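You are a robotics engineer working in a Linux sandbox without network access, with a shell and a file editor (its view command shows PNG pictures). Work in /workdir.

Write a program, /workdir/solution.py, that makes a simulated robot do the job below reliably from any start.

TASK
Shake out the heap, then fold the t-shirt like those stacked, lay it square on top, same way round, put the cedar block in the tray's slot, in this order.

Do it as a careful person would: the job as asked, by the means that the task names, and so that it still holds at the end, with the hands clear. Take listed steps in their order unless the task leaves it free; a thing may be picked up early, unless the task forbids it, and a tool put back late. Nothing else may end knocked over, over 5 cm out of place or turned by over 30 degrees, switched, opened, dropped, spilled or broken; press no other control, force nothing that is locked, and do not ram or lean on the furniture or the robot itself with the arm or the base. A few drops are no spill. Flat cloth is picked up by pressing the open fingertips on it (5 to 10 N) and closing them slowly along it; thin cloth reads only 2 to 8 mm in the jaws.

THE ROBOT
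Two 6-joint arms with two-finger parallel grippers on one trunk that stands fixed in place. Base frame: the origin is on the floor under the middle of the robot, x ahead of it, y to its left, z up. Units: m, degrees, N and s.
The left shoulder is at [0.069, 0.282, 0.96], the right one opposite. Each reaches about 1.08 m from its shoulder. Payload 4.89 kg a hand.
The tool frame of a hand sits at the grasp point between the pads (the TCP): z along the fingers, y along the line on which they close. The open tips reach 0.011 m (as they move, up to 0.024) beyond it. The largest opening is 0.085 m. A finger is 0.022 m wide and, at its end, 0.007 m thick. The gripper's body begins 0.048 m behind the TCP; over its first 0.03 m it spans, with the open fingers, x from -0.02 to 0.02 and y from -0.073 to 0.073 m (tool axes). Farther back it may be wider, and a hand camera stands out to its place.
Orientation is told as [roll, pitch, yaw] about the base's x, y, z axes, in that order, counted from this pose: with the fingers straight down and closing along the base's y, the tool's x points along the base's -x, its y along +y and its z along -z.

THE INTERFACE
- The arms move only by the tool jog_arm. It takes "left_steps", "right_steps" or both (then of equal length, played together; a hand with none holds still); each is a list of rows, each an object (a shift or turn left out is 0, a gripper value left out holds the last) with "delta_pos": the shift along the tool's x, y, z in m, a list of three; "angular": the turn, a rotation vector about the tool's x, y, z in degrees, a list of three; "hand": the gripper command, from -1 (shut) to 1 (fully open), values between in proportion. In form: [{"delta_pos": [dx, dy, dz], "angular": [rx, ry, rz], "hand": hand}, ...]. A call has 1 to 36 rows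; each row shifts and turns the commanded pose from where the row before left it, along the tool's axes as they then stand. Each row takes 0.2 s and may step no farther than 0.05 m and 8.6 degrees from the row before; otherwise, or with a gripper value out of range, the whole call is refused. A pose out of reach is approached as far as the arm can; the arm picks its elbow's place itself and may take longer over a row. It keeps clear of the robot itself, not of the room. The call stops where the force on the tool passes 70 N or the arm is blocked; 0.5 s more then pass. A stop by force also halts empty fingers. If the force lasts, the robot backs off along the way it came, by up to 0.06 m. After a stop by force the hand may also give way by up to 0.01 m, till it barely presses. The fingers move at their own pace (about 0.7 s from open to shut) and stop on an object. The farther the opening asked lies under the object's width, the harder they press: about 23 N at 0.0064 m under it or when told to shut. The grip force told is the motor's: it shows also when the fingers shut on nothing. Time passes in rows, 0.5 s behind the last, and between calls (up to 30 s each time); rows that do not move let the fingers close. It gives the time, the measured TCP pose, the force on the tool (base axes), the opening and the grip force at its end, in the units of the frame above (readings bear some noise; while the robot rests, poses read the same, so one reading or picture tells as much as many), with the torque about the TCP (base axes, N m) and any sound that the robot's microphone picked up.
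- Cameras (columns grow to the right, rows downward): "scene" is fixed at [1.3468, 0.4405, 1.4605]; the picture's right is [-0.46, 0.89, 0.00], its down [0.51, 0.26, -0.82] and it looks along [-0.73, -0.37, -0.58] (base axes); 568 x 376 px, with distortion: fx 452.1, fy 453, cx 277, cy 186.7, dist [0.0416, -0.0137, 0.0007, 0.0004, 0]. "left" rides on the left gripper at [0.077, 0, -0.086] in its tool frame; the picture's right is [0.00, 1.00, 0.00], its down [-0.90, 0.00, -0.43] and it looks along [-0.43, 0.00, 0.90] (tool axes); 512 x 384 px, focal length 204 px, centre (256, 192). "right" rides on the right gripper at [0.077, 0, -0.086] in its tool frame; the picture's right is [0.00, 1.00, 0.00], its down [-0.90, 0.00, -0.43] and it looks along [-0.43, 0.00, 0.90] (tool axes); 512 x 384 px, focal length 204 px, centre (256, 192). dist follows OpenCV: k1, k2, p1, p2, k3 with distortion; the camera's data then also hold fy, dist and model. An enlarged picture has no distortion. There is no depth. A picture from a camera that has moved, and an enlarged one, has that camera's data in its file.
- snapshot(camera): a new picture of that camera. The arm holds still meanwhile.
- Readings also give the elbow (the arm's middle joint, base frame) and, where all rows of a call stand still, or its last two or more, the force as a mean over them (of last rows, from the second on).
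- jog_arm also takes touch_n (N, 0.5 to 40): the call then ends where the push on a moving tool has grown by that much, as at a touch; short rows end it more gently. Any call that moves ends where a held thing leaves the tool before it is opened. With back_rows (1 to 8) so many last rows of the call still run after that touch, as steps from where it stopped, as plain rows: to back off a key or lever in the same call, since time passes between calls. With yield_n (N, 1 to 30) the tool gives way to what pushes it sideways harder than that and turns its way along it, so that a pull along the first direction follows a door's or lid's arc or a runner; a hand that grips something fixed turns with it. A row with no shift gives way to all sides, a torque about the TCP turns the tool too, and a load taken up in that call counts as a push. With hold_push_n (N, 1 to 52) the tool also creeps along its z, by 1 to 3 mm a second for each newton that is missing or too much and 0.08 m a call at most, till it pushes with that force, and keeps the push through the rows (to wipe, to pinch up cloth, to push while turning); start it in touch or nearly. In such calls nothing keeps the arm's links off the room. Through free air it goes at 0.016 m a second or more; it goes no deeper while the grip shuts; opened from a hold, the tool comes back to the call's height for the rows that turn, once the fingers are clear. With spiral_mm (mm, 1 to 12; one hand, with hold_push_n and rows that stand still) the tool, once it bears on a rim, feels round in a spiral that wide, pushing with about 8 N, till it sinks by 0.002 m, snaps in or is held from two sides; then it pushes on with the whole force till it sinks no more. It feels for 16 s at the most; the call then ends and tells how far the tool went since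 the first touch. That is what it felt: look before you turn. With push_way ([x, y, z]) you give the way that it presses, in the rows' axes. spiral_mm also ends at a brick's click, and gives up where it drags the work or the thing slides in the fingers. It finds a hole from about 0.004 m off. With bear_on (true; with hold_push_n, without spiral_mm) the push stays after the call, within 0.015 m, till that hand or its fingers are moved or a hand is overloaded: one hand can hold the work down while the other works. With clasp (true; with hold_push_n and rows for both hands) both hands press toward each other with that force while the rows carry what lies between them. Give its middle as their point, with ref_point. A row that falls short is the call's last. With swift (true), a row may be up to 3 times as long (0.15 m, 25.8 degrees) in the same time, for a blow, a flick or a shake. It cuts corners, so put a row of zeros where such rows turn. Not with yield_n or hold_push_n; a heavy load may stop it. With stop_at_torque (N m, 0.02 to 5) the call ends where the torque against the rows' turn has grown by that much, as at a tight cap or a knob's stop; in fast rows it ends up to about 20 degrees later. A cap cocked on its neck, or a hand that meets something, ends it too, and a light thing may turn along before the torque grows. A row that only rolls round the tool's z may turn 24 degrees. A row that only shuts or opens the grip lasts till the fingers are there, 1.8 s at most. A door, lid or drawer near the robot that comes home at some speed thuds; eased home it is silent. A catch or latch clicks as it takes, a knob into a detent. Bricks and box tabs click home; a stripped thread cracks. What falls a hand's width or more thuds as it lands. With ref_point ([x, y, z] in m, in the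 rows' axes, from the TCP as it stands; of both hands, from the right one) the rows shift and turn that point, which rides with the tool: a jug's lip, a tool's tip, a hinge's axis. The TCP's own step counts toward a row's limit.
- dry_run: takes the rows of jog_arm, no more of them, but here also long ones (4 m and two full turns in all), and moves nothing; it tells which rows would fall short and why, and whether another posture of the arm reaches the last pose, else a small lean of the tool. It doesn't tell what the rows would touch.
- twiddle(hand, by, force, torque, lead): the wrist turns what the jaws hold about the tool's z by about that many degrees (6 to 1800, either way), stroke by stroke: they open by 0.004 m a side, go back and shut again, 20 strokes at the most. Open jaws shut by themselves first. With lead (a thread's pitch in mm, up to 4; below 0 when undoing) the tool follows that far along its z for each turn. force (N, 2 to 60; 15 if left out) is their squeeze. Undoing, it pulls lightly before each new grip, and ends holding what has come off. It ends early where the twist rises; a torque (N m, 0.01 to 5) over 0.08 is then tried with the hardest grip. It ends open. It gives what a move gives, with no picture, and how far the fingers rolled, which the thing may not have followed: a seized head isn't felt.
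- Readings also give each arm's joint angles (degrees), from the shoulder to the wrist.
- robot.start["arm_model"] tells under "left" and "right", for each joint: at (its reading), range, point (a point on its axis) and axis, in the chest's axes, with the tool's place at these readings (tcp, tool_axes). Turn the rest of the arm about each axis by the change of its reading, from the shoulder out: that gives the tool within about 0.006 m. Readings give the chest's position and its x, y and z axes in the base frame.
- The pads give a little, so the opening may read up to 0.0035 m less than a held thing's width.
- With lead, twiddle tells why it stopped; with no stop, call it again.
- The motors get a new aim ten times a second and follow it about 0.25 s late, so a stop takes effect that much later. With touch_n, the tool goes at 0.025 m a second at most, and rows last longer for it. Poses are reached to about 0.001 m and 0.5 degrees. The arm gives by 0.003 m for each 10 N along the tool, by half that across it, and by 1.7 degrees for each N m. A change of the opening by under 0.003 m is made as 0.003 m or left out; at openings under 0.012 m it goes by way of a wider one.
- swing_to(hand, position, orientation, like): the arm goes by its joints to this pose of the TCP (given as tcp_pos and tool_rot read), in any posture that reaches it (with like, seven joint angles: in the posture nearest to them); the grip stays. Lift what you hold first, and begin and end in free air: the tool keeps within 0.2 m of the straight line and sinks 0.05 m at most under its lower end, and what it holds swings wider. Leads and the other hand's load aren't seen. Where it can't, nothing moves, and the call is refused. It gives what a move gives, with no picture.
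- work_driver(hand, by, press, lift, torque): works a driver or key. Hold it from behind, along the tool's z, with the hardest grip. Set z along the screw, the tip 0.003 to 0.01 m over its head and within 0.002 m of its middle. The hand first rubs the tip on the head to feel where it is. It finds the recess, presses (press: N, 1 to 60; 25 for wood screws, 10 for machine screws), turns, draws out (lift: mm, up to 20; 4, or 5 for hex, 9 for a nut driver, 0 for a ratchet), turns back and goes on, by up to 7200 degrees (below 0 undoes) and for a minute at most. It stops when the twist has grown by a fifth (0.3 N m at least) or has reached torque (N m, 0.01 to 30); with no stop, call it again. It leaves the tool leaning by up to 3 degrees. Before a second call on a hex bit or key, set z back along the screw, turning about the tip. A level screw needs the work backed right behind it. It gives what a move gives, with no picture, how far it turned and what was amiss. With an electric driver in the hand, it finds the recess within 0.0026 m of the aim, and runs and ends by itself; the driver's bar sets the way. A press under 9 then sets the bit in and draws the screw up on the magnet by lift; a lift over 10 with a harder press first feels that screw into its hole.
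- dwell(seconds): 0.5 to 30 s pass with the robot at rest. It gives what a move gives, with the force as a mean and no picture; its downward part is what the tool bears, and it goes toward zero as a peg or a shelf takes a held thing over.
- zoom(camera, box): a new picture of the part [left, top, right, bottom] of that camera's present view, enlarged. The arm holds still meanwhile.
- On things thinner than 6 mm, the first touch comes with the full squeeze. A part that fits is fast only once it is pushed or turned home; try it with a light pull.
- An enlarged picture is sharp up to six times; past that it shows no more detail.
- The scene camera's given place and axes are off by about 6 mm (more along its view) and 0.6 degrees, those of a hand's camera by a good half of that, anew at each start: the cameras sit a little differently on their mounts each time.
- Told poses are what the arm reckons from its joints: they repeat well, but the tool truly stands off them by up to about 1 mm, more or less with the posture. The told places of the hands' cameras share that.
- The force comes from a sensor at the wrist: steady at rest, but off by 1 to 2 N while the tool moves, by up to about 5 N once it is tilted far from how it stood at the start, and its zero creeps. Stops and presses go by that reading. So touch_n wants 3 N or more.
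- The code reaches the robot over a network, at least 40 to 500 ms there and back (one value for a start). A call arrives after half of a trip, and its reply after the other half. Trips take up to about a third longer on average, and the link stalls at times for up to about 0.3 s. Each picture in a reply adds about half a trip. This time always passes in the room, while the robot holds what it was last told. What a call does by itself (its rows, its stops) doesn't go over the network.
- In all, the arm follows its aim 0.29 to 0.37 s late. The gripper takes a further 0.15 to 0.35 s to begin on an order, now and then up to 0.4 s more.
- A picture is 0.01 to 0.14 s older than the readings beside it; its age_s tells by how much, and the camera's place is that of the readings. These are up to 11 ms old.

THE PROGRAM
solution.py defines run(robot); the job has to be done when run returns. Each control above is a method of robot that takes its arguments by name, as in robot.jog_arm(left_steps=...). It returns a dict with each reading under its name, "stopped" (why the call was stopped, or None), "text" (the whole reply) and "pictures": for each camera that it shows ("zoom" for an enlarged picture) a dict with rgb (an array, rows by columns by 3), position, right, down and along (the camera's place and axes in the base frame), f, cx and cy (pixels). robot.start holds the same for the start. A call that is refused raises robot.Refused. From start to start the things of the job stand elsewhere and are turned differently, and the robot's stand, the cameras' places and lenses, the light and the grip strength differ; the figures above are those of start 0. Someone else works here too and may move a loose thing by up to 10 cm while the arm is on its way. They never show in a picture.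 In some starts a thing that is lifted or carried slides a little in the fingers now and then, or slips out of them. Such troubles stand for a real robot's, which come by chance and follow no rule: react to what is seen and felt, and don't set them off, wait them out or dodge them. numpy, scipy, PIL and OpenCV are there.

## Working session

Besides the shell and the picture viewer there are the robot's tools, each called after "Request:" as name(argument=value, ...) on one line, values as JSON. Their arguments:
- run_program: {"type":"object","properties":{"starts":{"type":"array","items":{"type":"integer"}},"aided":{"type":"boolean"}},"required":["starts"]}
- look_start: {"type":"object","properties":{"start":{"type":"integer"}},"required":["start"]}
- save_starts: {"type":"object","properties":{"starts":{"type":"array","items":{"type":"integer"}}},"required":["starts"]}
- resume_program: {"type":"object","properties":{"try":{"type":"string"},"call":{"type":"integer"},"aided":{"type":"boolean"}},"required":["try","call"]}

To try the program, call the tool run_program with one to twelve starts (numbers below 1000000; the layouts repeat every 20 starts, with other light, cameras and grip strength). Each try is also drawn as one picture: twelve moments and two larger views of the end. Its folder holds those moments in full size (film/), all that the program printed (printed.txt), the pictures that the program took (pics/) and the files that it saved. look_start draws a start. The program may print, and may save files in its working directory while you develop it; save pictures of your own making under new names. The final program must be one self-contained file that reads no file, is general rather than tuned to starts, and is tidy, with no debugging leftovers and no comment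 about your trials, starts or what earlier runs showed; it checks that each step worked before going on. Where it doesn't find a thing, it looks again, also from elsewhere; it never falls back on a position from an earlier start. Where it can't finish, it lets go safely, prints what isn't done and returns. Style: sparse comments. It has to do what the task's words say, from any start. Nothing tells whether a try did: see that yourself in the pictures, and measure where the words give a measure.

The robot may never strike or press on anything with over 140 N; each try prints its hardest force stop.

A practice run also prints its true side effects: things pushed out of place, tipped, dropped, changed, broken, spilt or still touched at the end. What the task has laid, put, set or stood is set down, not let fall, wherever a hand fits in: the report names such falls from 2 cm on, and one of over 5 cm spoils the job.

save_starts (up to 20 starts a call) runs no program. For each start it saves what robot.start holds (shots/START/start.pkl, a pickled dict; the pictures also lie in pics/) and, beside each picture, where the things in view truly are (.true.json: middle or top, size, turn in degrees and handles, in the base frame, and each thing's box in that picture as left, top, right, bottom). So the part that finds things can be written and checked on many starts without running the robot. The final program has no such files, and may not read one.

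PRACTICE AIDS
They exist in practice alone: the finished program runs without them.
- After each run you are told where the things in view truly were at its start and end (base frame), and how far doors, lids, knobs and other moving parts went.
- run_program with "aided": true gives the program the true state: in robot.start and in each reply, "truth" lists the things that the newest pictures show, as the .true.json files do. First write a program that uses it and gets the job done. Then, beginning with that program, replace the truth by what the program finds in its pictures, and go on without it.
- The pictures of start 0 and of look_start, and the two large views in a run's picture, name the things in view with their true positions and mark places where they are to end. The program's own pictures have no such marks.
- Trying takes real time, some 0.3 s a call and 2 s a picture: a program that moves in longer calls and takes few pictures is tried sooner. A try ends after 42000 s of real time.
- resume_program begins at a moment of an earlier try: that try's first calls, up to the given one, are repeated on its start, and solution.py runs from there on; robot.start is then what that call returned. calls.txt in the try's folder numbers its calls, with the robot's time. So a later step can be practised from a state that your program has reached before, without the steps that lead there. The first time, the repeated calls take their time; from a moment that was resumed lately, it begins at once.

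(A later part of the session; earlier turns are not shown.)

```bash
cd /workdir/dev; sed -n 260,620p job.py
```

```text
        path.to(self.pair(self.edge - 0.06, self.line, drop + 0.04, half, 25, 15), speed=0.35, ease=True).wait(1)
        path.to(self.pair(self.edge - 0.04, self.line, drop, half, 25, 15), speed=0.2)
        self.carry(path.to(self.pair(self.edge + drop + 0.012, self.line, 0.016, half, 25, 20), speed=0.28))
        self.bot.snap('scene', 'ahead')  # DEV
        path = self.bot.path(True).wait(1, both(0.03))
        self.retire(path.by(both(vec(0.02, 0, 0.004)), speed=0.08).by(both(vec(-0.015, 0, 0.055))))

    def trail(self, hand):
        """Shake the cloth that one hand holds and lay it out in a line across the table."""
        s = SIDE[hand]
        path = self.bot.path(True).by({hand: 0.06 * UP}).to(self.aside(OTHER[hand]), speed=0.5)
        path.to({hand: (vec(0.74, self.line, self.table + 0.44), aim(-25 * s, 60))}, speed=0.4)
        self.shake(path, [hand]).to({hand: (vec(0.73, self.line - 0.16 * s, self.table + 0.45), aim(-35 * s, 65))}, speed=0.3)
        path.to({hand: (vec(0.76, self.line + 0.02 * s, self.table + 0.24), aim(-40 * s, 40))}, speed=0.3)
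        self.carry(path.to({hand: (vec(0.78, self.line + 0.23 * s, self.table + 0.06), clip_pose(hand, 0, 20))}, speed=0.3), [hand])

    def spread_by_ends(self, patch):
        ends = dict(zip(HANDS, sorted(patch.ends(), key=lambda p: -p[1])))
        spots = {h: (self.grip_point(patch, ends[h]), None, facing(h, ends[OTHER[h]] - ends[h])) for h in HANDS}
        self.pinch(spots, gap=0.045, thickness=0.004, least_lean=15)
        self.lay(0.3, self.edge + 0.05, self.hang(0.33, 0.15))

    def spread_by_lowest(self, hand):
        """Hang the shirt from this hand and take what hung lowest with the other, till two far corners are held."""
        bot = self.bot
        for k in range(3):
            take = OTHER[hand]
            self.trail(hand)
            patch = self.cloth(self.hover(take, vec(self.edge + 0.1, self.line + 0.12 * SIDE[take]), 0.36))
            if patch is None:
                raise Trouble('the t-shirt is not in sight')
            reach = patch.rim - bot.pos(hand)[:2]
            tip = patch.rim[np.argmax(np.linalg.norm(reach, axis=1) * (reach[:, 1] * SIDE[take] > 0))]
            self.pinch({take: (self.grip_point(patch, tip), None, facing(take, bot.pos(hand)[:2] - tip))}, gap=0.04, least_lean=15)
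            if self.span() > 0.37 or k == 2:
                break
            bot.path().wait(2, {hand: MAX_GAP}).by({hand: 0.1 * UP}).play()
            hand = take
        self.lay(0.3, self.edge + 0.05, self.hang(0.33, 0.08))

    def spread_by_one_end(self, patch, which):
        point = self.grip_point(patch, sorted(patch.ends(), key=lambda p: abs(p[0] - 0.76))[which])
        hand = 'left' if point[1] > self.line else 'right'
        self.pinch({hand: (point, None, -30 * SIDE[hand])}, gap=0.045, thickness=0.004)
        self.spread_by_lowest(hand)

    def take_edge(self, lie, own, down):
        """Clip the hem or the shoulders; tells whether that edge was the far one."""
        out = unit(lie.place((own[0, 0] + 0.01 * down, 0)) - lie.place((own[0, 0] - 0.01 * down, 0)))
        left, right = sorted(lie.place(own), key=lambda p: -p[1])
        self.pinch_edges(lie.patch, {'left': left, 'right': right}, out)
        return out[0] * (left - right)[1] > out[1] * (left - right)[0]

    def spread_by_hem(self, lie):
        """Lift the shirt by its hem and lay it face down with its collar towards the robot."""
        far = self.take_edge(lie, Tee.HEM - (0, 0.02) * np.sign(Tee.HEM), 1)
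        if lie.front_up(self.tint) == far:
            self.change_hands('left' if far else 'right')
        self.lay_ahead(0.365, self.hang(0.365, 0.02))

    def spread_by_shoulders(self, lie):
        self.take_edge(lie, Tee.SHOULDERS, -1)
        self.lay(0.335, self.edge + 0.06, self.hang(0.345, 0.02))

    def change_hands(self, far):
        """Put the two grips down one behind the other and take them up again the other way round."""
        bot, half = self.bot, self.span() / 2 - 0.003

        def tips(share, shift, height):
            across = axes(-90 * SIDE[far] * share)[:, 1]
            return {h: at((self.edge + 0.185, self.line + shift) + SIDE[h] * half * across, self.table + height) for h in HANDS}

        last = postures({h: [tips(1, -0.09, 0.02)[h], tips(1, -0.115, 0.08)[h]] for h in HANDS},
                        {h: -90 * SIDE[h] - 90 * SIDE[far] for h in HANDS})
        path = bot.path(True).by(both(0.055 * UP))
        for share, shift, height in ((0.33, 0.07, 0.27), (0.67, 0.01, 0.16), (1, -0.09, 0.02)):
            path.to({h: tcp(tip, turned(turned(last[h], 90 * SIDE[far] * (1 - share)), tilt=45 * (1 - share)))
                     for h, tip in tips(share, shift, height).items()}, speed=0.3)
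        self.carry(path)
        points = {OTHER[h]: bot.pos(h)[:2] + 0.024 * bot.rot(h)[:2, 2] for h in HANDS}
        path = bot.path(True).wait(1, both(0.04)).by(both(vec(0, -0.025, 0.005)), speed=0.1).by(both(0.055 * UP))
        apart = {h: (vec(0.76, self.line - 0.05 + SIDE[h] * 0.17, self.table + 0.25), clip_pose(h, 15, 0)) for h in HANDS}
        self.retire(path.dodge(apart, speed=0.5))
        patch = self.look()
        self.pinch_edges(patch, points, vec(0, -1), path=bot.path(True).to(apart, speed=0.55))

    def ready_to_fold(self, lie):
        if not (lie.misfit < 0.011 and lie.frame[0, 0] > 0.98 and lie.unfolded(Tee.COLLAR, Tee.SHOULDERS, Tee.SIDES, Tee.FLANKS)):
            return False
        low, high = lie.patch.extent(np.eye(2))
        return (lie.front_up(self.tint) is False and low[0] > self.edge - 0.015 and high[0] < self.edge + 0.425
                and abs(lie.patch.middle[1] - self.line) < 0.04)

    def shake_out(self, fresh):
        """Spread the shirt again and again, till it lies flat and face down with its collar towards the robot."""
        hand, troubles, nearly = None, 0, 0
        for _ in range(14):
            try:
                if hand:
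                    self.spread_by_lowest(hand)
                else:
                    self.clear_block()
                    lie = self.tee.fit(self.look())
                    self.bot.zoom('left', [106, 40, 406, 265], 'state')  # DEV
                    self.bot.log('STATE misfit', lie.misfit * 1000, 'area', lie.patch.area, 'flat', lie.flat, 'origin', lie.origin, 'd', lie.frame[:, 0], 'front', lie.front_up(self.tint), 'sh', lie.free(Tee.SHOULDERS), 'hem', lie.free(Tee.HEM), 'off', vec(*[lie.off(x) for x in (Tee.COLLAR, Tee.HEM, Tee.SIDES, Tee.CUFFS)]), self.ready_to_fold(lie))  # DEV
                    if self.ready_to_fold(lie):
                        nearly += 1
                        if nearly > 1 or lie.off(Tee.CUFFS) < 0.052:
                            return lie
                    if troubles < 2 and lie.free(Tee.HEM):
                        self.spread_by_hem(lie)
                    elif troubles < 2 and lie.free(Tee.SHOULDERS):
                        self.spread_by_shoulders(lie)
                    elif fresh:
                        fresh = False
                        self.spread_by_ends(lie.patch)
                    else:
                        self.spread_by_one_end(lie.patch, troubles % 2)
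                hand, troubles = None, 0
            except Trouble as trouble:
                print('Spreading the t-shirt again:', trouble)
                self.bot.log('TROUBLE', trouble)  # DEV
                hand, troubles = self.last_holder(), troubles + 1
                if hand and troubles > 2:
                    self.put_down(hand)
                    hand = None
        raise Trouble('the t-shirt would not lie flat')

    # Folding

    def arc(self, point, radius, way, height, share):
        angle = share * math.pi
        return at(point + radius * (1 - math.cos(angle)) * way, self.table + 0.003 + 0.85 * radius * math.sin(angle) + height * share)

    def fold_over(self, flaps, way, finish, **options):
        """flaps: hand -> (point, its distance from the fold, height at the end, yaw). Turns the flap over;
        finish gives a hand's last rotation from its first."""
        bot = self.bot
        self.pinch({h: (flap[0], -way, flap[3]) for h, flap in flaps.items()}, **options)
        start = {h: bot.rot(h) for h in HANDS}
        path = bot.path()
        for share in np.linspace(0, 1, 10)[1:]:
            path.to({h: tcp(self.arc(point, radius, way, height, share), blend(start[h], finish(h, start[h]), share))
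                     for h, (point, radius, height, _) in flaps.items()}, speed=0.17)
        self.carry(path)
        self.bot.snap('scene', 'over')  # DEV
        path = bot.path(True)
        for gap in (0.015, 0.03):
            path.by(both(at(0.008 * way, 0)), gaps=both(gap))
        path.wait(1, both(0.03)).by(both(at(0.025 * way, 0.004)), speed=0.08)
        self.retire(path.by(both(vec(-0.025, 0, 0.05))))

    def fold_side(self, lie, hand, underlay):
        """This hand takes the hem corner on its own side, the other one the sleeve."""
        patch, along, out = self.look(), lie.frame[:, 0], SIDE[hand] * lie.frame[:, 1]
        half = self.pile_size[1] / 2
        length = (patch.edge(lie.origin + Tee.LENGTH * along + 0.11 * out, along, 0.05) - lie.origin) @ along
        flaps = {}
        for h, down, inset, width, height in ((hand, length - 0.028, 0.024, half - V['taper'], 0.014),
                                              (OTHER[hand], 0.12, 0.03, half + V['wide'], 0.02 + underlay)):
            spine = lie.origin + down * along
            point = patch.edge(spine + 0.16 * out, out, 0.08) - inset * out
            flaps[h] = (point, (point - spine) @ out - (width + 0.005), height, heading(along))
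        onward = {h: [self.arc(point, radius, -out, height, share) for share in (0.3, 0.6, 1.0)]
                  + [at(point - (2 * radius + 0.04) * out, self.table + 0.025)] for h, (point, radius, height, _) in flaps.items()}
        roll = Rotation.from_rotvec(SIDE[hand] * 45 * at(along, 0), degrees=True).as_matrix()
        self.fold_over(flaps, -out, lambda h, R: R if h == hand else roll @ R, gap=0.032, least_lean=15, onward=onward)

    def fold_in_half(self, turn):
        patch, frame = self.look(), axes(turn)
        (top, _), (bottom, _) = patch.extent(frame)
        local = patch.points @ frame
        sides = np.percentile(local[local[:, 0] > bottom - 0.04, 1], [99, 1])
        fold = top + self.pile_size[0] - 0.005
        flaps = {}
        for h in HANDS:
            across = sides.mean() + SIDE[h] * max(0.042, np.ptp(sides) / 2 - 0.027)
            point = patch.edge(frame @ (bottom, across), frame[:, 0]) - 0.027 * frame[:, 0]
            flaps[h] = (point, point @ frame[:, 0] - fold, 0.034, turn - 75 * SIDE[h])
        self.fold_over(flaps, -frame[:, 0], lambda h, R: turned(clip_pose(h, 40, 28), turn), gap=0.04, thickness=0.004, least_lean=25)

    def check_shape(self, patch, turn, size, name):
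        seen = np.ptp(patch.extent(axes(turn)), axis=0)
        self.bot.log('FOLD', name, seen, patch.area / seen.prod(), turn)  # DEV
        if np.abs(seen - size).max() > 0.035 or patch.area < 0.75 * seen.prod():
            raise Trouble('the %s did not come out square' % name)

    def fold(self, lie):
        """Fold the sides in and the hem up to the collar; gives the heading of the folded shirt."""
        persist(self.fold_side, lie, 'left', 0.0)
        again = self.tee.fit(self.look())
        self.bot.zoom('left', [106, 50, 406, 275], 'fold1')  # DEV
        self.bot.log('FOLD1', again.misfit * 1000, again.origin, again.frame[:, 0])  # DEV
        if not again.flat and again.misfit < 0.008 and again.frame[:, 0] @ lie.frame[:, 0] > 0.98 and np.linalg.norm(again.origin - lie.origin) < 0.03:
            lie = again
        persist(self.fold_side, lie, 'right', 0.008)
        strip = self.look()
        self.bot.zoom('left', [106, 50, 406, 275], 'fold2')  # DEV
        turn = strip.lengthwise()
        self.check_shape(strip, turn, vec(Tee.LENGTH - 0.005, self.pile_size[1]), 'side folds')
        persist(self.fold_in_half, turn)
        self.bot.zoom('left', [106, 50, 406, 275], 'fold3')  # DEV
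        self.check_shape(self.look(0.015), turn, self.pile_size, 'cross fold')
        return turn

    # Stacking

    def slide_tray(self, shift):
        """Take the slot's outer wall and slide the tray over the table."""
        bot, (centre, turn) = self.bot, self.slot
        grip, R = tcp(at(centre - (SLOT[1] + WALL) / 2 * axes(turn)[:, 1], self.table + 0.009), aim(turn))
        bot.path(True).to({'left': (grip + 0.13 * UP, R)}, speed=0.5, gaps={'left': 0.028}).wait(1).to({'left': (grip + 0.02 * UP, R)}).play()
        try:
            if bot.path().to({'left': (grip, R)}, speed=0.025).play(touch_n=6):
                bot.path().wait(1, {'left': 0.0}).play()
                if bot.gap('left') > 0.003:
                    self.tray_home = centre if self.tray_home is None else self.tray_home
                    bot.path().by({'left': at(shift, 0)}, speed=0.1, ease=True).play()
                    moved = (bot.pos('left') - grip)[:2]
                    self.slot, self.pile = (centre + moved, turn), (self.pile[0] + moved, self.pile[1])
        finally:
            bot.path().wait(1, {'left': 0.022}).by({'left': 0.16 * UP}).play()

    def over_pile(self, middle, turn, ahead, height, half, tilt):
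        return {h: tcp(at(middle + axes(turn) @ (ahead, SIDE[h] * half), self.pile_top + height),
                       turned(clip_pose(h, tilt, 25), turn)) for h in HANDS}

    def draw_tray_near(self):
        """Bring the pile within reach of both hands."""
        beside = self.look(0.015).rim[:, 1].max() + 0.02
        for _ in range(5):
            self.find_pile()
            (middle, turn), (centre, slot_turn) = self.pile, self.slot
            corners = centre + (SLOT / 2 + WALL) * np.array([(1, -1), (-1, -1)]) @ axes(slot_turn).T
            sideways = min(0.0, beside - corners[:, 1].min())
            for back in np.arange(0, max(middle[0] - self.edge - 0.075, 0.001), 0.005):
                shift = vec(-back, sideways)
                if reaches('right', *self.over_pile(middle + shift, turn, self.pile_size[0] / 2 + 0.015, 0.2, 0.06, 62)['right']):
                    break
            self.bot.log('TRAY', shift, self.pile, self.slot)  # DEV
            if np.linalg.norm(shift) < 0.018:
                return
            self.slide_tray(shift)
        raise Trouble('the tray could not be drawn near')

    def return_tray(self):
        if self.tray_home is None:
            return
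        for _ in range(5):
            self.find_slot()
            shift = self.tray_home - self.slot[0]
            if np.linalg.norm(shift) < 0.02:
                self.tray_home = None
                return
            self.slide_tray(shift)
        raise Trouble('the tray is not back in its place')

    def stack(self, turn):
        """Lift the shirt by its closed edge, so that it turns front up, and drag it flat onto the pile."""
        bot, patch, frame = self.bot, self.look(0.015), axes(turn)
        local = patch.points @ frame
        middle = frame @ (patch.extent(frame)[:, 0].mean(), local[:, 1].mean())
        half = np.ptp(np.percentile(local[local[:, 0] > middle @ frame[:, 0] + 0.03, 1], [2, 98])) / 2 - 0.025
        edges = [patch.edge(middle + frame @ (0.1, SIDE[h] * half), frame[:, 0]) for h in HANDS]
        ahead = (np.mean(edges, axis=0) - middle) @ frame[:, 0] - 0.028
        spots = {h: (middle + frame @ (ahead, SIDE[h] * half), frame[:, 0], turn - 90 * SIDE[h]) for h in HANDS}
        self.pinch(spots, gap=0.045, thickness=0.004, least_lean=25)
        half, reach = self.span() / 2, self.pile_size[0] / 2
        path = bot.path(True).by(both(vec(-0.03, 0, 0.08)), speed=0.25)
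        path.to(self.over_pile(middle, turn, -0.03, 0.25, half, 40), speed=0.34)
        path.to(self.over_pile(*self.pile, 0.03, 0.25, half, 55), speed=0.34, ease=True)
        path.to(self.over_pile(*self.pile, reach + 0.012, 0.19, half, 62), speed=0.2)
        self.carry(path.wait(1).to(self.over_pile(*self.pile, -reach + 0.02, 0.022, half, 45), speed=0.25))
        self.bot.snap('scene', 'pilelaid')  # DEV
        back = at(-axes(self.pile[1])[:, 0], 0)
        path = bot.path(True).wait(1, both(0.04)).by(both(0.05 * back + 0.015 * UP), speed=0.08)
        self.retire(path.by(both(0.02 * back + 0.1 * UP)))

    def stack_fault(self):
        """How far the shirt on the pile is off, as a share of what is allowed."""
        middle, turn = self.pile
        patch = self.cloth(self.hover('left', middle + (0.02, 0), 0.3), self.pile_top + 0.012 - self.table)
        self.bot.zoom('left', [146, 50, 366, 215], 'stacked')  # DEV
        self.bot.snap('scene', 'stacked')  # DEV
        if patch is None:
            return math.inf
        frame, plan = axes(turn), patch.plan
        rim = (patch.rim - middle) @ frame
        low, high = np.percentile(rim, [12, 88], axis=0)
        printed = (patch.points[plan.share(self.tint)[patch.mask] < 0.4] - middle) @ frame
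        if len(printed) < 40:
            return math.inf
        chest = np.median(printed, axis=0) - (rim[:, 0].max() - Tee.PRINT[0], (low[1] + high[1]) / 2)
        faults = (np.abs(np.r_[low, high] - np.r_[-self.pile_size, self.pile_size] / 2).max() / 0.025,
                  np.abs(high - low - self.pile_size).max() / 0.025,
                  np.maximum(low - rim, rim - high).max() / 0.017,
                  np.abs(chest).max() / 0.025)
        self.bot.log('STACKED', low, high, rim.min(0), rim.max(0), chest, vec(*faults), self.pile, self.pile_size)  # DEV
        return max(faults)

    def clear_tray(self):
        """Put the shirt back on the table if a hand holds it or it lies on the tray, and the tray in its place."""
        hand = self.last_holder()
        if hand:
            self.put_down(hand)
        for _ in range(3 if self.tray_home is not None else 0):
            if self.look().rim[:, 1].max() < self.slot[0][1] - SLOT[1] / 2:
                break
            patch = self.cloth(self.hover('left', self.slot[0] + (0, 0.1), 0.38), self.pile_top - self.table)
            if patch:
                persist(lambda: self.pinch({'left': (patch.deepest(), None, 0.0)}, gap=0.05, feel_from=self.pile_top + 0.05 - self.table))
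                self.put_down('left')
        self.retire()
        self.return_tray()

    def do_shirt(self):
        for attempt, leeway in enumerate((1.0, 1.0, 1.2, 1.6)):
            try:
                turn = self.fold(self.shake_out(fresh=attempt == 0))
                self.draw_tray_near()
                persist(self.stack, turn)
                fault = self.stack_fault()
                fault = 9 if V['redo'] else 0; V['redo'] = False  # DEV
                if fault < leeway:
                    return
                raise Trouble('it does not lie neatly on the pile')
            except Trouble as trouble:
                print('Starting over with the t-shirt:', trouble)
                self.bot.log('TROUBLE', trouble)  # DEV
                self.clear_tray()
        raise Trouble('the t-shirt could not be folded and stacked neatly')

    # The block

    def locate_block(self, hand, near):
        found = find_block(Plan(self.hover(hand, near, 0.22), self.table + BLOCK[2] - 0.003))
        return found if found and np.linalg.norm(found[0] - near) < 0.2 else None

    def search_block(self):
        for pic in self.views():
            found = find_block(Plan(pic, self.table + BLOCK[2] - 0.005))
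            if found:
                return found[0]
        raise Trouble('the cedar block is not in sight')

    def in_slot(self, middle, turn):
        centre, slot_turn = self.slot
        corners = middle + (BLOCK[:2] / 2 * np.array([(1, 1), (1, -1), (-1, 1), (-1, -1)])) @ axes(turn).T
        return (np.abs((corners - centre) @ axes(slot_turn)) < SLOT / 2 + 0.002).all()

    def move_block(self, hand, middle, turn, target, target_turn):
        """The left hand takes the block by its ends, to keep clear of the pile; the right one by its sides."""
        bot = self.bot
        offset, width = (90, BLOCK[0]) if hand == 'left' else (0, BLOCK[1])
        gap, turn = min(MAX_GAP, width + 0.03), (turn + 90) % 180 - 90
        R = postures({hand: [at(middle, self.table + z) for z in (0, 0.1)]}, {hand: turn + offset})[hand]
        grip = at(middle, self.table + 0.005) - tip_length(width) * R[:, 2]
        path = bot.path(True).dodge({hand: (grip + 0.1 * UP, R), **self.aside(OTHER[hand])}, speed=0.4, gaps={hand: gap})
        path.wait(1).to({hand: (grip + 0.025 * UP, R)}).play()
        bot.path().to({hand: (grip, R)}, speed=0.025).play(touch_n=5)
        bot.path().wait(1, {hand: width - 0.02}).play()
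```

```bash
cd /workdir/dev; sed -n 620,690p job.py; echo ------; cat core.py
```

```text
        bot.path().wait(1, {hand: width - 0.02}).play()
        if width - 0.016 < bot.gap(hand) < width + 0.008:
            R = turned(R, target_turn - turn)
            down = at(target, self.table + 0.002) - tip_length(width) * R[:, 2]
            path = bot.path().by({hand: 0.032 * UP}, speed=0.15)
            if path.to({hand: (at(down, path.end(hand)[0][2]), R)}, speed=0.2, ease=True).play():
                bot.path().to({hand: (down, R)}, speed=0.025).play(touch_n=3.5)
        bot.path().wait(1, {hand: gap}).by({hand: 0.14 * UP}).play()

    def clear_block(self):
        """Move the block aside if it lies where the shirt is to be spread."""
        found = find_block(Plan(next(self.views()), self.table + BLOCK[2] - 0.005))
        if found and -0.255 < found[0][1] - self.line < 0:
            self.bot.path(True).to(self.aside('left'), speed=0.5).play()
            found = self.locate_block('right', found[0])
            if found:
                self.move_block('right', *found, vec(self.edge + 0.12, self.line - 0.32), 0.0)

    def place_block(self):
        for _ in range(9):
            middle = self.search_block()
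            hand = 'left' if reaches('left', at(middle, self.table + 0.13), aim()) else 'right'
            if hand == 'left':
                self.find_slot()
            found = self.locate_block(hand, middle)
            if found is None:
                continue
            if self.in_slot(*found):
                return
            self.move_block(hand, *found, *(self.slot if hand == 'left' else (vec(self.edge + 0.14, self.line), 0.0)))
        raise Trouble('the cedar block would not go into the slot')

    def give_up(self):
        """Let go of what is held and leave the tray where it stood."""
        try:
            hand = self.last_holder()
            if hand:
                self.put_down(hand)
            self.retire()
            self.return_tray()
            self.retire()
        except Trouble as trouble:
            print('Could not tidy up:', trouble)


def run(robot):
    job = Job(Bot(robot))
    job = Job(DevBot(robot))  # DEV
    V.update(VARIANTS.get(start_no(robot), {}))  # DEV
    steps = [('looking over the table', job.survey),
             ('shaking out, folding and stacking the t-shirt', job.do_shirt),
             ('sliding the tray back', job.return_tray),
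             ('putting the cedar block in the slot', job.place_block),
             ('taking the hands away', job.retire)]
    for k, (_, step) in enumerate(steps):
        try:
            step()
        except Trouble as trouble:
            job.give_up()
            print('Stopped, as %s. Not done: %s.' % (trouble, '; '.join(name for name, _ in steps[k:])))
            return
    print('Done: the t-shirt is on the pile and the cedar block in the slot.')
VARIANTS = {10: dict(redo=True), 12: dict(taper=0.028), 14: dict(), 4: dict(dab=False), 5: dict(), 6: dict(taper=0.028)}  # DEV
------
import itertools
import math

import cv2
import numpy as np
from scipy import ndimage, optimize
from scipy.spatial.transform import Rotation

HANDS = ('left', 'right')
SIDE = {'left': 1.0, 'right': -1.0}
OTHER = {'left': 'right', 'right': 'left'}
DOWN = np.diag([-1.0, 1.0, -1.0])
MAX_GAP = 0.085
UP = np.array([0.0, 0.0, 1.0])
SLOT, WALL = np.array([0.228, 0.068]), 0.006
BLOCK = np.array([0.07, 0.032, 0.02])


class Trouble(Exception):
    """A step did not come off."""


class Missed(Trouble):
    """A grip did not take hold; nothing has been moved."""


def vec(*v):
    return np.array(v, float)


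def unit(v):
    v = np.asarray(v, float)
    return v / (np.linalg.norm(v) + 1e-12)


def at(xy, z):
    return vec(xy[0], xy[1], z)


def axes(turn):
    """Columns: the x and y axes of a frame on the table that is turned by so many degrees."""
    c, s = math.cos(math.radians(turn)), math.sin(math.radians(turn))
    return np.array([[c, -s], [s, c]])


def heading(v):
    return math.degrees(math.atan2(v[1], v[0]))


def rpy(roll=0.0, pitch=0.0, yaw=0.0):
    return Rotation.from_euler('xyz', [roll, pitch, yaw], degrees=True).as_matrix() @ DOWN


def aim(yaw=0.0, lean=0.0, roll=0.0):
    """Fingers leaning from straight down towards the heading yaw; roll tips them along their closing line."""
    return rpy(roll, -lean, yaw)


def tip_length(gap):
    """How far the fingertips stand beyond the TCP at this opening."""
    return math.sqrt(0.0575 ** 2 - (gap / 2 - 0.0055) ** 2) - 0.033


def clip_pose(hand, tilt, lean):
    """Jaws closing along x like a clip on an edge; the hand leans outwards and its fingers tilt ahead."""
    return Rotation.from_euler('y', -tilt, degrees=True).as_matrix() @ aim(-90 * SIDE[hand], lean)


def joints(hand, position, R):
    """The shoulder, the elbow and the three wrist joints at this pose."""
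    shoulder, wrist = vec(0.06, 0.42 * SIDE[hand], 0.96), position - 0.242 * R[:, 2]
    dx, dy, _ = wrist - shoulder
    swing = math.atan2(dy, dx) + SIDE[hand] * math.asin(0.127 / math.hypot(dx, dy))
    lateral = vec(-math.sin(swing), math.cos(swing), 0)
    second = wrist - 0.1 * unit(np.cross(R[:, 2], lateral))
    first = second + 0.127 * SIDE[hand] * lateral
    span, way = np.linalg.norm(first - shoulder), unit(first - shoulder)
    along = min(0.425, (0.425 ** 2 - 0.392 ** 2 + span ** 2) / (2 * span))
    elbow = shoulder + along * way + math.sqrt(0.425 ** 2 - along ** 2) * np.cross(way, lateral)
    return [shoulder, elbow, first, second, wrist]


def reaches(hand, position, R):
    """Whether the arm gets to this pose with some bend left in its elbow."""
    shoulder, _, first, _, _ = joints(hand, position, R)
    return np.linalg.norm(first - shoulder) < 0.806


def bulk(hand, position, R):
    """Balls that cover the forearm and the hand, as rows of centre and radius."""
    line = joints(hand, position, R)[1:] + [position - 0.09 * R[:, 2]]
    links = np.vstack([np.linspace(a, b, n) for a, b, n in zip(line, line[1:], (9, 3, 3, 4))])
    parts = np.array([(0, 0, 0.01), (0, 0.03, -0.03), (0, -0.03, -0.03), (0, 0.04, -0.07), (0, -0.04, -0.07), (0.075, 0, -0.09)])
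    return np.vstack([np.c_[links, np.full(len(links), 0.05)], np.c_[position + parts @ R.T, np.full(len(parts), 0.025)]])


def clearance(a, b):
    return (np.linalg.norm(a[..., None, :3] - b[..., None, :, :3], axis=-1) - a[..., None, 3] - b[..., None, :, 3]).min()


def tcp(tip, R):
    """The pose that puts the middle between the fingertips at this point."""
    return tip - 0.024 * R[:, 2], R


def postures(routes, yaws, least_lean=0):
    """For each hand a rotation near its yaw, leaning only about the closing line, with which the
    fingertips can follow their route while the arms keep apart."""
    options = []
    for hand, route in routes.items():
        radial = heading(route[0][:2] - vec(0.06, 0.42 * SIDE[hand]))
        options.append([])
        for turn, lean in itertools.product(range(-75, 76, 15), range(least_lean or -35, 41, 5)):
            R = aim(yaws[hand] + turn, lean)
            if abs(yaws[hand] + turn - radial) < 168 and all(reaches(hand, *tcp(p, R)) for p in route):
                cost = abs(lean - least_lean) + 2 * max(0, abs(lean) - 30) + abs(turn) + turn ** 2 / 60
                options[-1].append((cost, R, np.array([bulk(hand, *tcp(p, R)) for p in route])))
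    for choice in sorted(itertools.product(*options), key=lambda c: sum(option[0] for option in c)):
        if len(choice) == 1 or clearance(choice[0][2], choice[1][2]) > 0.02:
            return {hand: option[1] for hand, option in zip(routes, choice)}
    raise Trouble('a point is out of reach')


def turn_between(a, b):
    return Rotation.from_matrix(a.T @ b).as_rotvec(degrees=True)


class Path:
    """Rows of poses and openings for both hands, played in as few calls as possible."""

    def __init__(self, bot, swift=False):
        self.bot, self.swift = bot, swift
        self.start = {h: (bot.pos(h), bot.rot(h), None) for h in HANDS}
        self.rows = []
        self.used = set()

    def end(self, hand):
        return (self.rows[-1] if self.rows else self.start)[hand]

    def to(self, goals, speed=0.24, gaps=None, rows=1, ease=False):
        """Straight move; goals maps a hand to (position, rotation), either of which may be None."""
        gaps = gaps or {}
        step = min(speed * 0.2, 0.145 if self.swift else 0.049)
        turn = min(25.0 if self.swift else 8.4, max(8.4, step * 170))
        peak = 1.5 if ease else 1.0
        legs = {}
        for h in HANDS:
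            p, R, _ = self.end(h)
            q, Q = goals.get(h, (None, None))
            shift = np.zeros(3) if q is None else q - p
            w = np.zeros(3) if Q is None else turn_between(R, Q)
            legs[h] = (p, R, shift, w)
            rows = max(rows, math.ceil(peak * np.linalg.norm(shift) / step - 1e-6),
                       math.ceil(peak * np.linalg.norm(w) / turn - 1e-6))
        self.used |= set(goals) | set(gaps)
        for i in range(1, rows + 1):
            t = i / rows
            t = t * t * (3 - 2 * t) if ease else t
            self.rows.append({h: (p + t * shift, R @ Rotation.from_rotvec(t * w, degrees=True).as_matrix(), gaps.get(h))
                              for h, (p, R, shift, w) in legs.items()})
        return self

    def room(self, first=0):
        """How near the arms come to each other from this row on."""
        return min(clearance(*(bulk(h, *row[h][:2]) for h in HANDS)) for row in self.rows[first:])

    def dodge(self, goals, **kw):
        """Move the hands together if the arms stay apart that way, else one after the other."""
        first, tried = len(self.rows), []
        singly = [{h: goal} for h, goal in goals.items()]
        for order in ([goals], singly, singly[::-1]):
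            del self.rows[first:]
            for part in order:
                self.to(part, **kw)
            if self.room(first) > 0.012:
                return self
            tried.append((self.room(first), self.rows[first:]))
        self.rows[first:] = max(tried, key=lambda t: t[0])[1]
        return self

    def by(self, shifts, **kw):
        return self.to({h: (self.end(h)[0] + d, None) for h, d in shifts.items()}, **kw)

    def wait(self, rows, gaps=None):
        return self.to({}, rows=rows, gaps=gaps)

    def play(self, **options):
        if self.swift:
            options['swift'] = True
        last = self.start
        for i in range(0, len(self.rows), 36):
            steps = {h: [] for h in self.used or HANDS}
            for row in self.rows[i:i + 36]:
                for h in steps:
                    (p, R, _), (q, Q, gap) = last[h], row[h]
                    step = {'delta_pos': (R.T @ (q - p)).tolist(), 'angular': turn_between(R, Q).tolist()}
                    if gap is not None:
                        step['hand'] = float(np.clip(2 * gap / MAX_GAP - 1, -1, 1))
                    steps[h].append(step)
                last = row
            reply = self.bot.call('jog_arm', **{h + '_steps': s for h, s in steps.items()}, **options)
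            if reply['stopped']:
                return False
        return all(np.linalg.norm(self.bot.pos(h) - last[h][0]) < 0.015 for h in self.used)


class Bot:
    def __init__(self, robot):
        self.robot = robot
        self.state = robot.start

    def call(self, name, **args):
        try:
            reply = getattr(self.robot, name)(**args)
        except self.robot.Refused as refusal:
            raise Trouble('a move was refused: %s' % refusal) from refusal
        if 'left_tcp_pos' in reply:
            self.state = reply
        return reply

    def pos(self, hand):
        return np.array(self.state[hand + '_tcp_pos'], float)

    def rot(self, hand):
        return rpy(*self.state[hand + '_tool_rot'])

    def gap(self, hand):
        return self.state[hand + '_finger_gap']

    def force(self, hand):
        return np.array(self.state[hand + '_force'], float)

    def picture(self, camera):
        return self.call('snapshot', camera=camera)['pictures'][camera]

    def path(self, swift=False):
        return Path(self, swift)
```

```bash
cd /workdir/dev; cat see.py; echo -----; cat devlog.py
```

```text
class Plan:
    """A picture redrawn from above on a level plane; rows run along x, columns along y."""

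    def __init__(self, pic, z, low=(0.4, -0.6), high=(1.12, 0.85), res=0.002):
        self.low, self.res, self.eye = vec(*low), res, vec(*pic['position'])
        self.xy = np.stack(np.meshgrid(*(np.arange(a, b, res) for a, b in zip(low, high)), indexing='ij'), -1)
        rays = np.dstack([self.xy, np.full(self.xy.shape[:2], z)]) - self.eye
        depth = np.maximum(rays @ vec(*pic['along']), 1e-3)
        u = pic['cx'] - 0.5 + pic['f'] * (rays @ vec(*pic['right'])) / depth
        v = pic['cy'] - 0.5 + pic['f'] * (rays @ vec(*pic['down'])) / depth
        rgb = pic['rgb'].astype(np.float32)
        logs = np.log(cv2.remap(rgb, u.astype(np.float32), v.astype(np.float32), cv2.INTER_LINEAR,
                                borderMode=cv2.BORDER_REPLICATE) + 4)
        self.pictured = (u > 0) & (v > 0) & (u < rgb.shape[1] - 1) & (v < rgb.shape[0] - 1)
        self.light = logs[..., 1]
        hue = cv2.GaussianBlur(logs[..., ::2] - logs[..., 1:2], (0, 0), 0.8)
        bright = self.pictured & (self.light >= np.median(self.light[self.pictured]))
        self.tint = hue - np.median(hue[bright], axis=0)
        self.seen = self.pictured & (self.light > np.median(self.light[bright]) - 1.1)

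    def read(self, image, points):
        cells = np.moveaxis((np.asarray(points) - self.low) / self.res, -1, 0)
        return ndimage.map_coordinates(image, cells, order=1, mode='nearest')

    def share(self, tint):
        """How much of this tint each cell has: 0 on the bare table, 1 on the thing."""
        return self.tint @ tint / (tint @ tint)

    def like(self, tint):
        share = self.share(tint)
        stray = np.linalg.norm(self.tint - share[..., None] * tint, axis=-1)
        return self.pictured & (share > 0.5) & (stray < 0.1 + 0.3 * share * np.linalg.norm(tint))

    def patches(self, mask, least):
        mask = ndimage.binary_fill_holes(ndimage.binary_opening(mask, iterations=2))
        labels, count = ndimage.label(mask)
        sizes = np.bincount(labels.ravel())[1:] * self.res ** 2
        return [Patch(self, labels == k + 1) for k in np.argsort(-sizes) if sizes[k] >= least]


class Patch:
    """One connected region of a plan."""

    def __init__(self, plan, mask):
        self.plan, self.mask = plan, mask
        self.points = plan.xy[mask]
        self.area = len(self.points) * plan.res ** 2
        self.middle = self.points.mean(0)
        self.tint = np.median(plan.tint[mask], axis=0)
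        rim = max(cv2.findContours(mask.astype(np.uint8), cv2.RETR_EXTERNAL, cv2.CHAIN_APPROX_NONE)[0], key=len)
        self.rim = plan.low + rim[:, 0, ::-1] * plan.res
        self._field = None

    def outside(self, points):
        """Signed distance from the outline, negative within."""
        if self._field is None:
            self._field = signed_distance(self.mask) * self.plan.res
        return lookup(self._field, (points - self.plan.low) / self.plan.res)

    def box(self):
        """Middle, size and turn of the rectangle that fits best; the turn lies within 45 degrees of x."""
        def fit(turn):
            low, high = np.percentile(self.rim @ axes(turn), [8, 92], axis=0)
            local = self.rim @ axes(turn)
            return np.minimum(np.abs(np.maximum(low - local, local - high).max(1)), 0.008).mean(), low, high

        turn = min(np.arange(-45, 45, 0.5), key=lambda t: fit(t)[0])
        _, low, high = fit(turn)
        return axes(turn) @ (low + high) / 2, high - low + self.plan.res, turn

    def lengthwise(self):
        """The heading of the patch's long axis, counted away from the robot."""
        way = np.linalg.eigh(np.cov(self.points.T))[1][:, 1]
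        return heading(way * np.sign(way[0]))

    def extent(self, frame):
        """Lowest and highest coordinates of the patch in this frame."""
        return np.percentile(self.points @ frame, [0.3, 99.7], axis=0)

    def edge(self, point, out, span=0.04):
        """The outermost point of the patch on the line through this point."""
        line = point + np.arange(-span, span, 0.001)[:, None] * out
        within = np.flatnonzero(self.outside(line) < 0)
        if not len(within):
            raise Trouble('an edge of the cloth is not where it was expected')
        return line[within[-1]]

    def ends(self):
        hull = cv2.convexHull(self.rim.astype(np.float32))[:, 0].astype(float)
        spans = np.linalg.norm(hull[:, None] - hull[None], axis=-1)
        return [hull[k] for k in np.unravel_index(spans.argmax(), spans.shape)]

    def deepest(self):
        return self.points[np.argmin(self.outside(self.points))]

    def inward(self, tip, depth):
        """A point that lies so far inside a tip of the outline."""
        near = self.points[np.linalg.norm(self.points - tip, axis=1) < 0.04]
        return tip + depth * unit(near.mean(0) - tip)


def signed_distance(mask):
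    return np.where(mask, 0.5 - ndimage.distance_transform_edt(mask), ndimage.distance_transform_edt(~mask) - 0.5)


def lookup(field, cells):
    i = np.clip(cells[..., 0] + 0.5, 0, field.shape[0] - 1).astype(int)
    j = np.clip(cells[..., 1] + 0.5, 0, field.shape[1] - 1).astype(int)
    return field[i, j]


def level_height(pics, low, high, heights):
    """The height at which two views of a region agree best."""
    def agreement(z):
        plans = [Plan(p, z, low, high, 0.004) for p in pics]
        seen = plans[0].seen & plans[1].seen
        a, b = ((cv2.GaussianBlur(p.light, (0, 0), 1) - cv2.GaussianBlur(p.light, (0, 0), 4))[seen] for p in plans)
        a, b = np.clip(a, -0.04, 0.04), np.clip(b, -0.04, 0.04)
        return a @ b / (np.linalg.norm(a) * np.linalg.norm(b) + 1e-9)

    return max(heights, key=agreement)


class Tee:
    """The flat shirt's outline in its own frame: down from the top of the collar, and across."""
    LENGTH, HALF = 0.385, 0.141
    SIDE_LINE = np.array([(0.02, 0), (0.015, 0.028), (0, 0.047), (0.041, 0.122), (0.107, 0.227), (0.178, 0.171),
                          (0.162, HALF), (LENGTH, HALF), (LENGTH, 0)])
    OUTLINE = np.vstack([SIDE_LINE, SIDE_LINE[-2:0:-1] * (1, -1)])
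    MIDDLE, PRINT = vec(0.19, 0), vec(0.12, 0)
    COLLAR, SHOULDERS, CUFFS, SIDES, FLANKS, HEM = (np.array([(u, v), (u, -v)]) for u, v in (
        (0.004, 0.047), (0.035, 0.11), (0.107, 0.227), (0.27, HALF), (0.34, HALF), (LENGTH, HALF)))
    CORNER, RES = vec(-0.2, -0.4), 0.002

    def __init__(self):
        mask = np.zeros((400, 400), np.uint8)
        cv2.fillPoly(mask, [np.round((self.OUTLINE - self.CORNER)[:, ::-1] / self.RES * 16).astype(np.int32)], 1, shift=4)
        self.field = signed_distance(mask > 0) * self.RES + self.RES / 2
        legs = zip(self.OUTLINE, np.roll(self.OUTLINE, -1, 0))
        self.rim = np.vstack([np.linspace(a, b, 1 + int(np.linalg.norm(b - a) / 0.03), endpoint=False) for a, b in legs])
        self.weight = np.where(np.abs(self.rim[:, 1]) > self.HALF + 0.005, 0.3, 1.0)

    def outside(self, local):
        return lookup(self.field, (local - self.CORNER) / self.RES)

    def misfit(self, patch, rim, guesses):
        """guesses: rows of middle x, y, turn, and a fold line as its normal's angle and its offset from the patch's middle."""
        x, y, turn, angle, offset = (guesses[:, k, None] for k in range(5))
        c, s = np.cos(turn), np.sin(turn)
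        normal = np.stack([np.cos(angle), np.sin(angle)], -1)

        def beyond(p):
            return ((p - patch.middle) * normal).sum(-1) - offset

        def local(p):
            dx, dy = p[..., 0] - x, p[..., 1] - y
            return np.stack([c * dx + s * dy, c * dy - s * dx], -1) + self.MIDDLE

        past = beyond(rim[None])
        mirrored = rim - 2 * (past[..., None] - 0.005) * normal
        seen = np.maximum(np.minimum(self.outside(local(rim[None])), self.outside(local(mirrored))), past)
        u, v = (self.rim - self.MIDDLE).T
        own = np.stack([x + c * u - s * v, y + s * u + c * v], -1)
        past = beyond(own)
        own = own - (np.maximum(past, 0) + np.maximum(past - 0.01, 0))[..., None] * normal
        return (np.minimum(np.abs(seen), 0.025).mean(1)
                + np.clip(patch.outside(own), 0, 0.025) @ self.weight / self.weight.sum())

    def fit(self, patch):
        """The best way to explain a patch as this shirt, flat or folded once."""
        rng = np.random.default_rng(0)
        coarse, fine = (patch.rim[np.linspace(0, len(patch.rim) - 1, n).astype(int)] for n in (40, 120))
        hull = cv2.approxPolyDP(cv2.convexHull(patch.rim.astype(np.float32)), 0.012, True)[:, 0]
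        folds = [(0.0, 1.0)]
        for a, b in zip(hull, np.roll(hull, -1, 0)):
            if np.linalg.norm(b - a) > 0.16:
                normal = unit([b[1] - a[1], a[0] - b[0]])
                normal *= np.sign((a - patch.middle) @ normal)
                folds.append((math.atan2(normal[1], normal[0]), (a - patch.middle) @ normal))
        steps = np.arange(-0.12, 0.121, 0.02)
        grid = np.stack(np.meshgrid(steps, steps, np.radians(np.arange(0, 360, 10))), -1).reshape(-1, 3) + at(patch.middle, 0)
        results = []
        for fold in folds:
            guesses = np.hstack([grid, np.tile(fold, (len(grid), 1))])
            costs = self.misfit(patch, coarse, guesses)
            for _ in range(3):
                best, spread = guesses[costs.argmin()], vec(0.012, 0.012, 0.08, 0.04, 0.008)
                costs[np.cos(guesses[:, 2] - best[2]) > 0.9] = 1
                for _ in range(10):
                    tries = best + spread * rng.standard_normal((80, 5))
                    best = tries[np.argsort(self.misfit(patch, fine, tries))[:8]].mean(0)
                    spread = spread * 0.72
                results.append(Lie(self, patch, best, self.misfit(patch, fine, best[None])[0], fold[1] == 1))
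        flat = [lie for lie in results if lie.flat and lie.misfit < 0.011 and lie.off(self.HEM, self.SHOULDERS, self.SIDES) < 0.016]
        return min(flat or [lie for lie in results if not lie.flat] or results, key=lambda lie: lie.misfit)


class Lie:
    """How the shirt lies: its frame on the table and the one fold that it may have."""

    def __init__(self, tee, patch, guess, misfit, flat):
        self.tee, self.patch, self.misfit, self.flat = tee, patch, misfit, flat
        self.frame = axes(math.degrees(guess[2]))
        self.origin = guess[:2] - self.frame @ tee.MIDDLE
        self.normal = vec(math.cos(guess[3]), math.sin(guess[3]))
        self.offset = guess[4] + patch.middle @ self.normal

    def past(self, points):
        return points @ self.normal - self.offset

    def mirror(self, points):
        return points - 2 * (self.past(points)[..., None] - 0.005) * self.normal

    def place(self, own):
        """Where points of the shirt's own frame lie."""
        points = self.origin + np.asarray(own) @ self.frame.T
        return np.where(self.past(points)[..., None] > 0.005, self.mirror(points), points)

    def own(self, points):
        return (points - self.origin) @ self.frame

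    def off(self, *own):
        """How far these points of the outline lie from the outline that is seen, at most."""
        return np.abs(self.patch.outside(self.place(np.vstack(own)))).max()

    def single(self, own):
        """Whether these points have no other part of the shirt over or under them."""
        points = self.place(own)
        twin = np.maximum(self.tee.outside(self.own(points)), self.tee.outside(self.own(self.mirror(points))))
        return ((twin > 0.012) & (self.past(points) < -0.015)).all()

    def free(self, own):
        return self.misfit < 0.011 and self.single(own) and self.off(own) < 0.018

    def unfolded(self, *own):
        """Whether these points of the outline show where they would on a flat shirt."""
        points = self.origin + np.vstack(own) @ self.frame.T
        return self.past(points).max() < 0.005 and np.abs(self.patch.outside(points)).max() < 0.014

    def front_up(self, tint):
        """Whether the body lies front up, going by the print on the chest; None if that is covered."""
        steps = np.arange(-0.028, 0.03, 0.004)
        points = self.place(self.tee.PRINT + np.array(list(itertools.product(steps, steps))))
        points = points[self.past(points) < -0.012]
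        shows = (self.patch.plan.read(self.patch.plan.share(tint), points) < 0.45).sum() > 0.2 * len(points)
        if self.past(self.origin + self.frame @ self.tee.PRINT) > 0:
            return not shows
        return bool(shows) if shows or self.single(self.tee.PRINT[None]) else None


def table_edge(plan, y_range):
    """Where along x the floor gives way to the table."""
    columns = (plan.xy[0, :, 1] > y_range[0]) & (plan.xy[0, :, 1] < y_range[1])
    cues = np.dstack([plan.light, 2 * plan.tint])[:, columns]
    steps = np.linalg.norm(np.median(cues[6:] - cues[:-6], axis=1), axis=-1)
    rows = plan.xy[3:-3, 0, 0]
    return rows[np.argmax(ndimage.gaussian_filter1d(steps, 1.5) * (rows < 0.72))]


def find_slot(plan, middle, turn, sideways):
    """The walled slot at one of these offsets beside a point: its middle, its turn and how clearly it shows."""
    half = SLOT / 2 + WALL / 2
    along, across = np.linspace(-0.9, 0.9, 25) * half[0], np.linspace(-0.7, 0.7, 6) * half[1]
    sides = [(np.c_[along, np.full(25, s * half[1])], vec(0, s), 1.0) for s in (1, -1)]
    sides += [(np.c_[np.full(6, s * half[0]), across], vec(s, 0), 0.5) for s in (1, -1)]

    def contrast(centres, angle):
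        frame, total = axes(angle), 0
        for line, out, weight in sides:
            top, inner, outer = (plan.read(plan.light, centres[:, None] + (line + d * out) @ frame.T) for d in (0, -0.006, 0.006))
            total = total + weight * np.clip(2 * top - inner - outer, -0.3, 0.4).mean(1)
        return total / 3

    offsets = np.array([(u, v) for u in np.arange(-0.03, 0.031, 0.003) for v in sideways])
    centres = middle + offsets @ axes(turn).T
    scores = {angle: contrast(centres, angle) for angle in turn + np.arange(-7, 7.1, 1)}
    angle = max(scores, key=lambda a: scores[a].max())
    return centres[scores[angle].argmax()], angle, scores[angle].max()


def find_block(plan):
    """Middle and heading of the small red-brown block, or None."""
    mask = (plan.tint[..., 0] > 0.18) & (np.abs(plan.tint[..., 1]) < 0.2) & plan.seen
    found = []
    for patch in plan.patches(mask, 0.0012):
        middle, size, turn = patch.box()
        error = np.abs(np.sort(size)[::-1] - BLOCK[:2]).sum()
        if error < 0.03 and patch.area > 0.75 * size.prod():
            found.append((error, middle, turn + (90 if size[1] > size[0] else 0)))
    return min(found, key=lambda f: f[0])[1:] if found else None
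-----

import pickle, time, json, os, sys
CAP = 6300; T0 = time.monotonic()
class DevBot(Bot):
    def __init__(self, robot):
        super().__init__(robot)
        self.n = 0; self.k = 0; self.real = 0; self.f = open('log.txt', 'a'); self.truth = robot.start.get('truth')
    def log(self, *a):
        f = lambda x: np.round(x, 3).tolist() if isinstance(x, (np.ndarray, float, np.floating)) else tuple(map(f, x)) if isinstance(x, tuple) else x
        print(*map(f, a), file=self.f); self.f.flush()
    def call(self, name, **args):
        t = time.time()
        if self.real > CAP: print('cap'); sys.stdout.flush(); os._exit(0)
        r = super().call(name, **args); self.n += 1; self.real += time.time() - t
        if r.get('truth'): self.truth = r['truth']
        if name not in ('snapshot', 'zoom'):
            s = self.state
            n = max(len(args.get('left_steps', [])), len(args.get('right_steps', [])))
            self.log('#%d %s n=%d t=%.1f real=%.0f' % (self.n, name, n, s['clock'], time.time() - t), (r.get('stopped') or '')[:60], {k: v for k, v in args.items() if 'steps' not in k} or '',
                     *['| %s %s %s F%s g%.4f' % (h[0], np.round(s[h + '_tcp_pos'], 3).tolist(), np.round(s[h + '_tool_rot']).astype(int).tolist(), s[h + '_force'], s[h + '_finger_gap']) for h in HANDS if h + '_steps' in args or name != 'jog_arm'])
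            for line in r['text'].split('\n'):
                if line and not line.startswith(('left_', 'right_', 'clock', 'chest')) and 'joints allow' not in line and 'as much as was asked' not in line: self.log('     !', line[:200])
            t = self.shirt()
            if t and r.get('truth') and t['own_corners'] != getattr(self, 'was', 0): self.was = t['own_corners']; self.log('     T', t['own_corners'], t['neck'], t['lies_open'], t['top_z'])
        return r
    def shirt(self):
        for t in self.truth or []:
            if 'lies_open' in t: return t
    def thing(self, name):
        for t in self.truth or []:
            if name in t['name']: return t
    def keep(self, pic, tag):
        self.k += 1
        name = 'p%02d_%s' % (self.k, tag)
        cv2.imwrite(name + '.png', pic['rgb'][:, :, ::-1])
        d = {k: (v.tolist() if isinstance(v, np.ndarray) else v) for k, v in pic.items() if k != 'rgb'}
        d['truth'] = self.shirt(); d['state'] = {k: v for k, v in self.state.items() if k.startswith(('left_', 'right_'))}
        json.dump(d, open(name + '.json', 'w'))
        self.log('   #%d pic' % self.n, name)
        return pic
    def picture(self, camera):
        return self.snap(camera, 'look')
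    def snap(self, cam, tag):
        return self.keep(self.call('snapshot', camera=cam)['pictures'][cam], tag + '_' + cam)
    def zoom(self, cam, box, tag):
        return self.keep(self.call('zoom', camera=cam, box=box)['pictures']['zoom'], tag + '_z' + cam)

def start_no(robot):
    xs = [1.3468, 1.322, 1.2621, 0.9779, 0.7984, 0.854, 1.6986, 1.2011, 1.3075, 1.0863, 0.8162, 0.7302, 1.3605, 0.8358, 1.1151, 1.2305, 0.7973, 1.0562, 1.1271, 1.3938]
    return int(np.argmin(np.abs(np.array(xs) - robot.start['pictures']['scene']['position'][0])))
```

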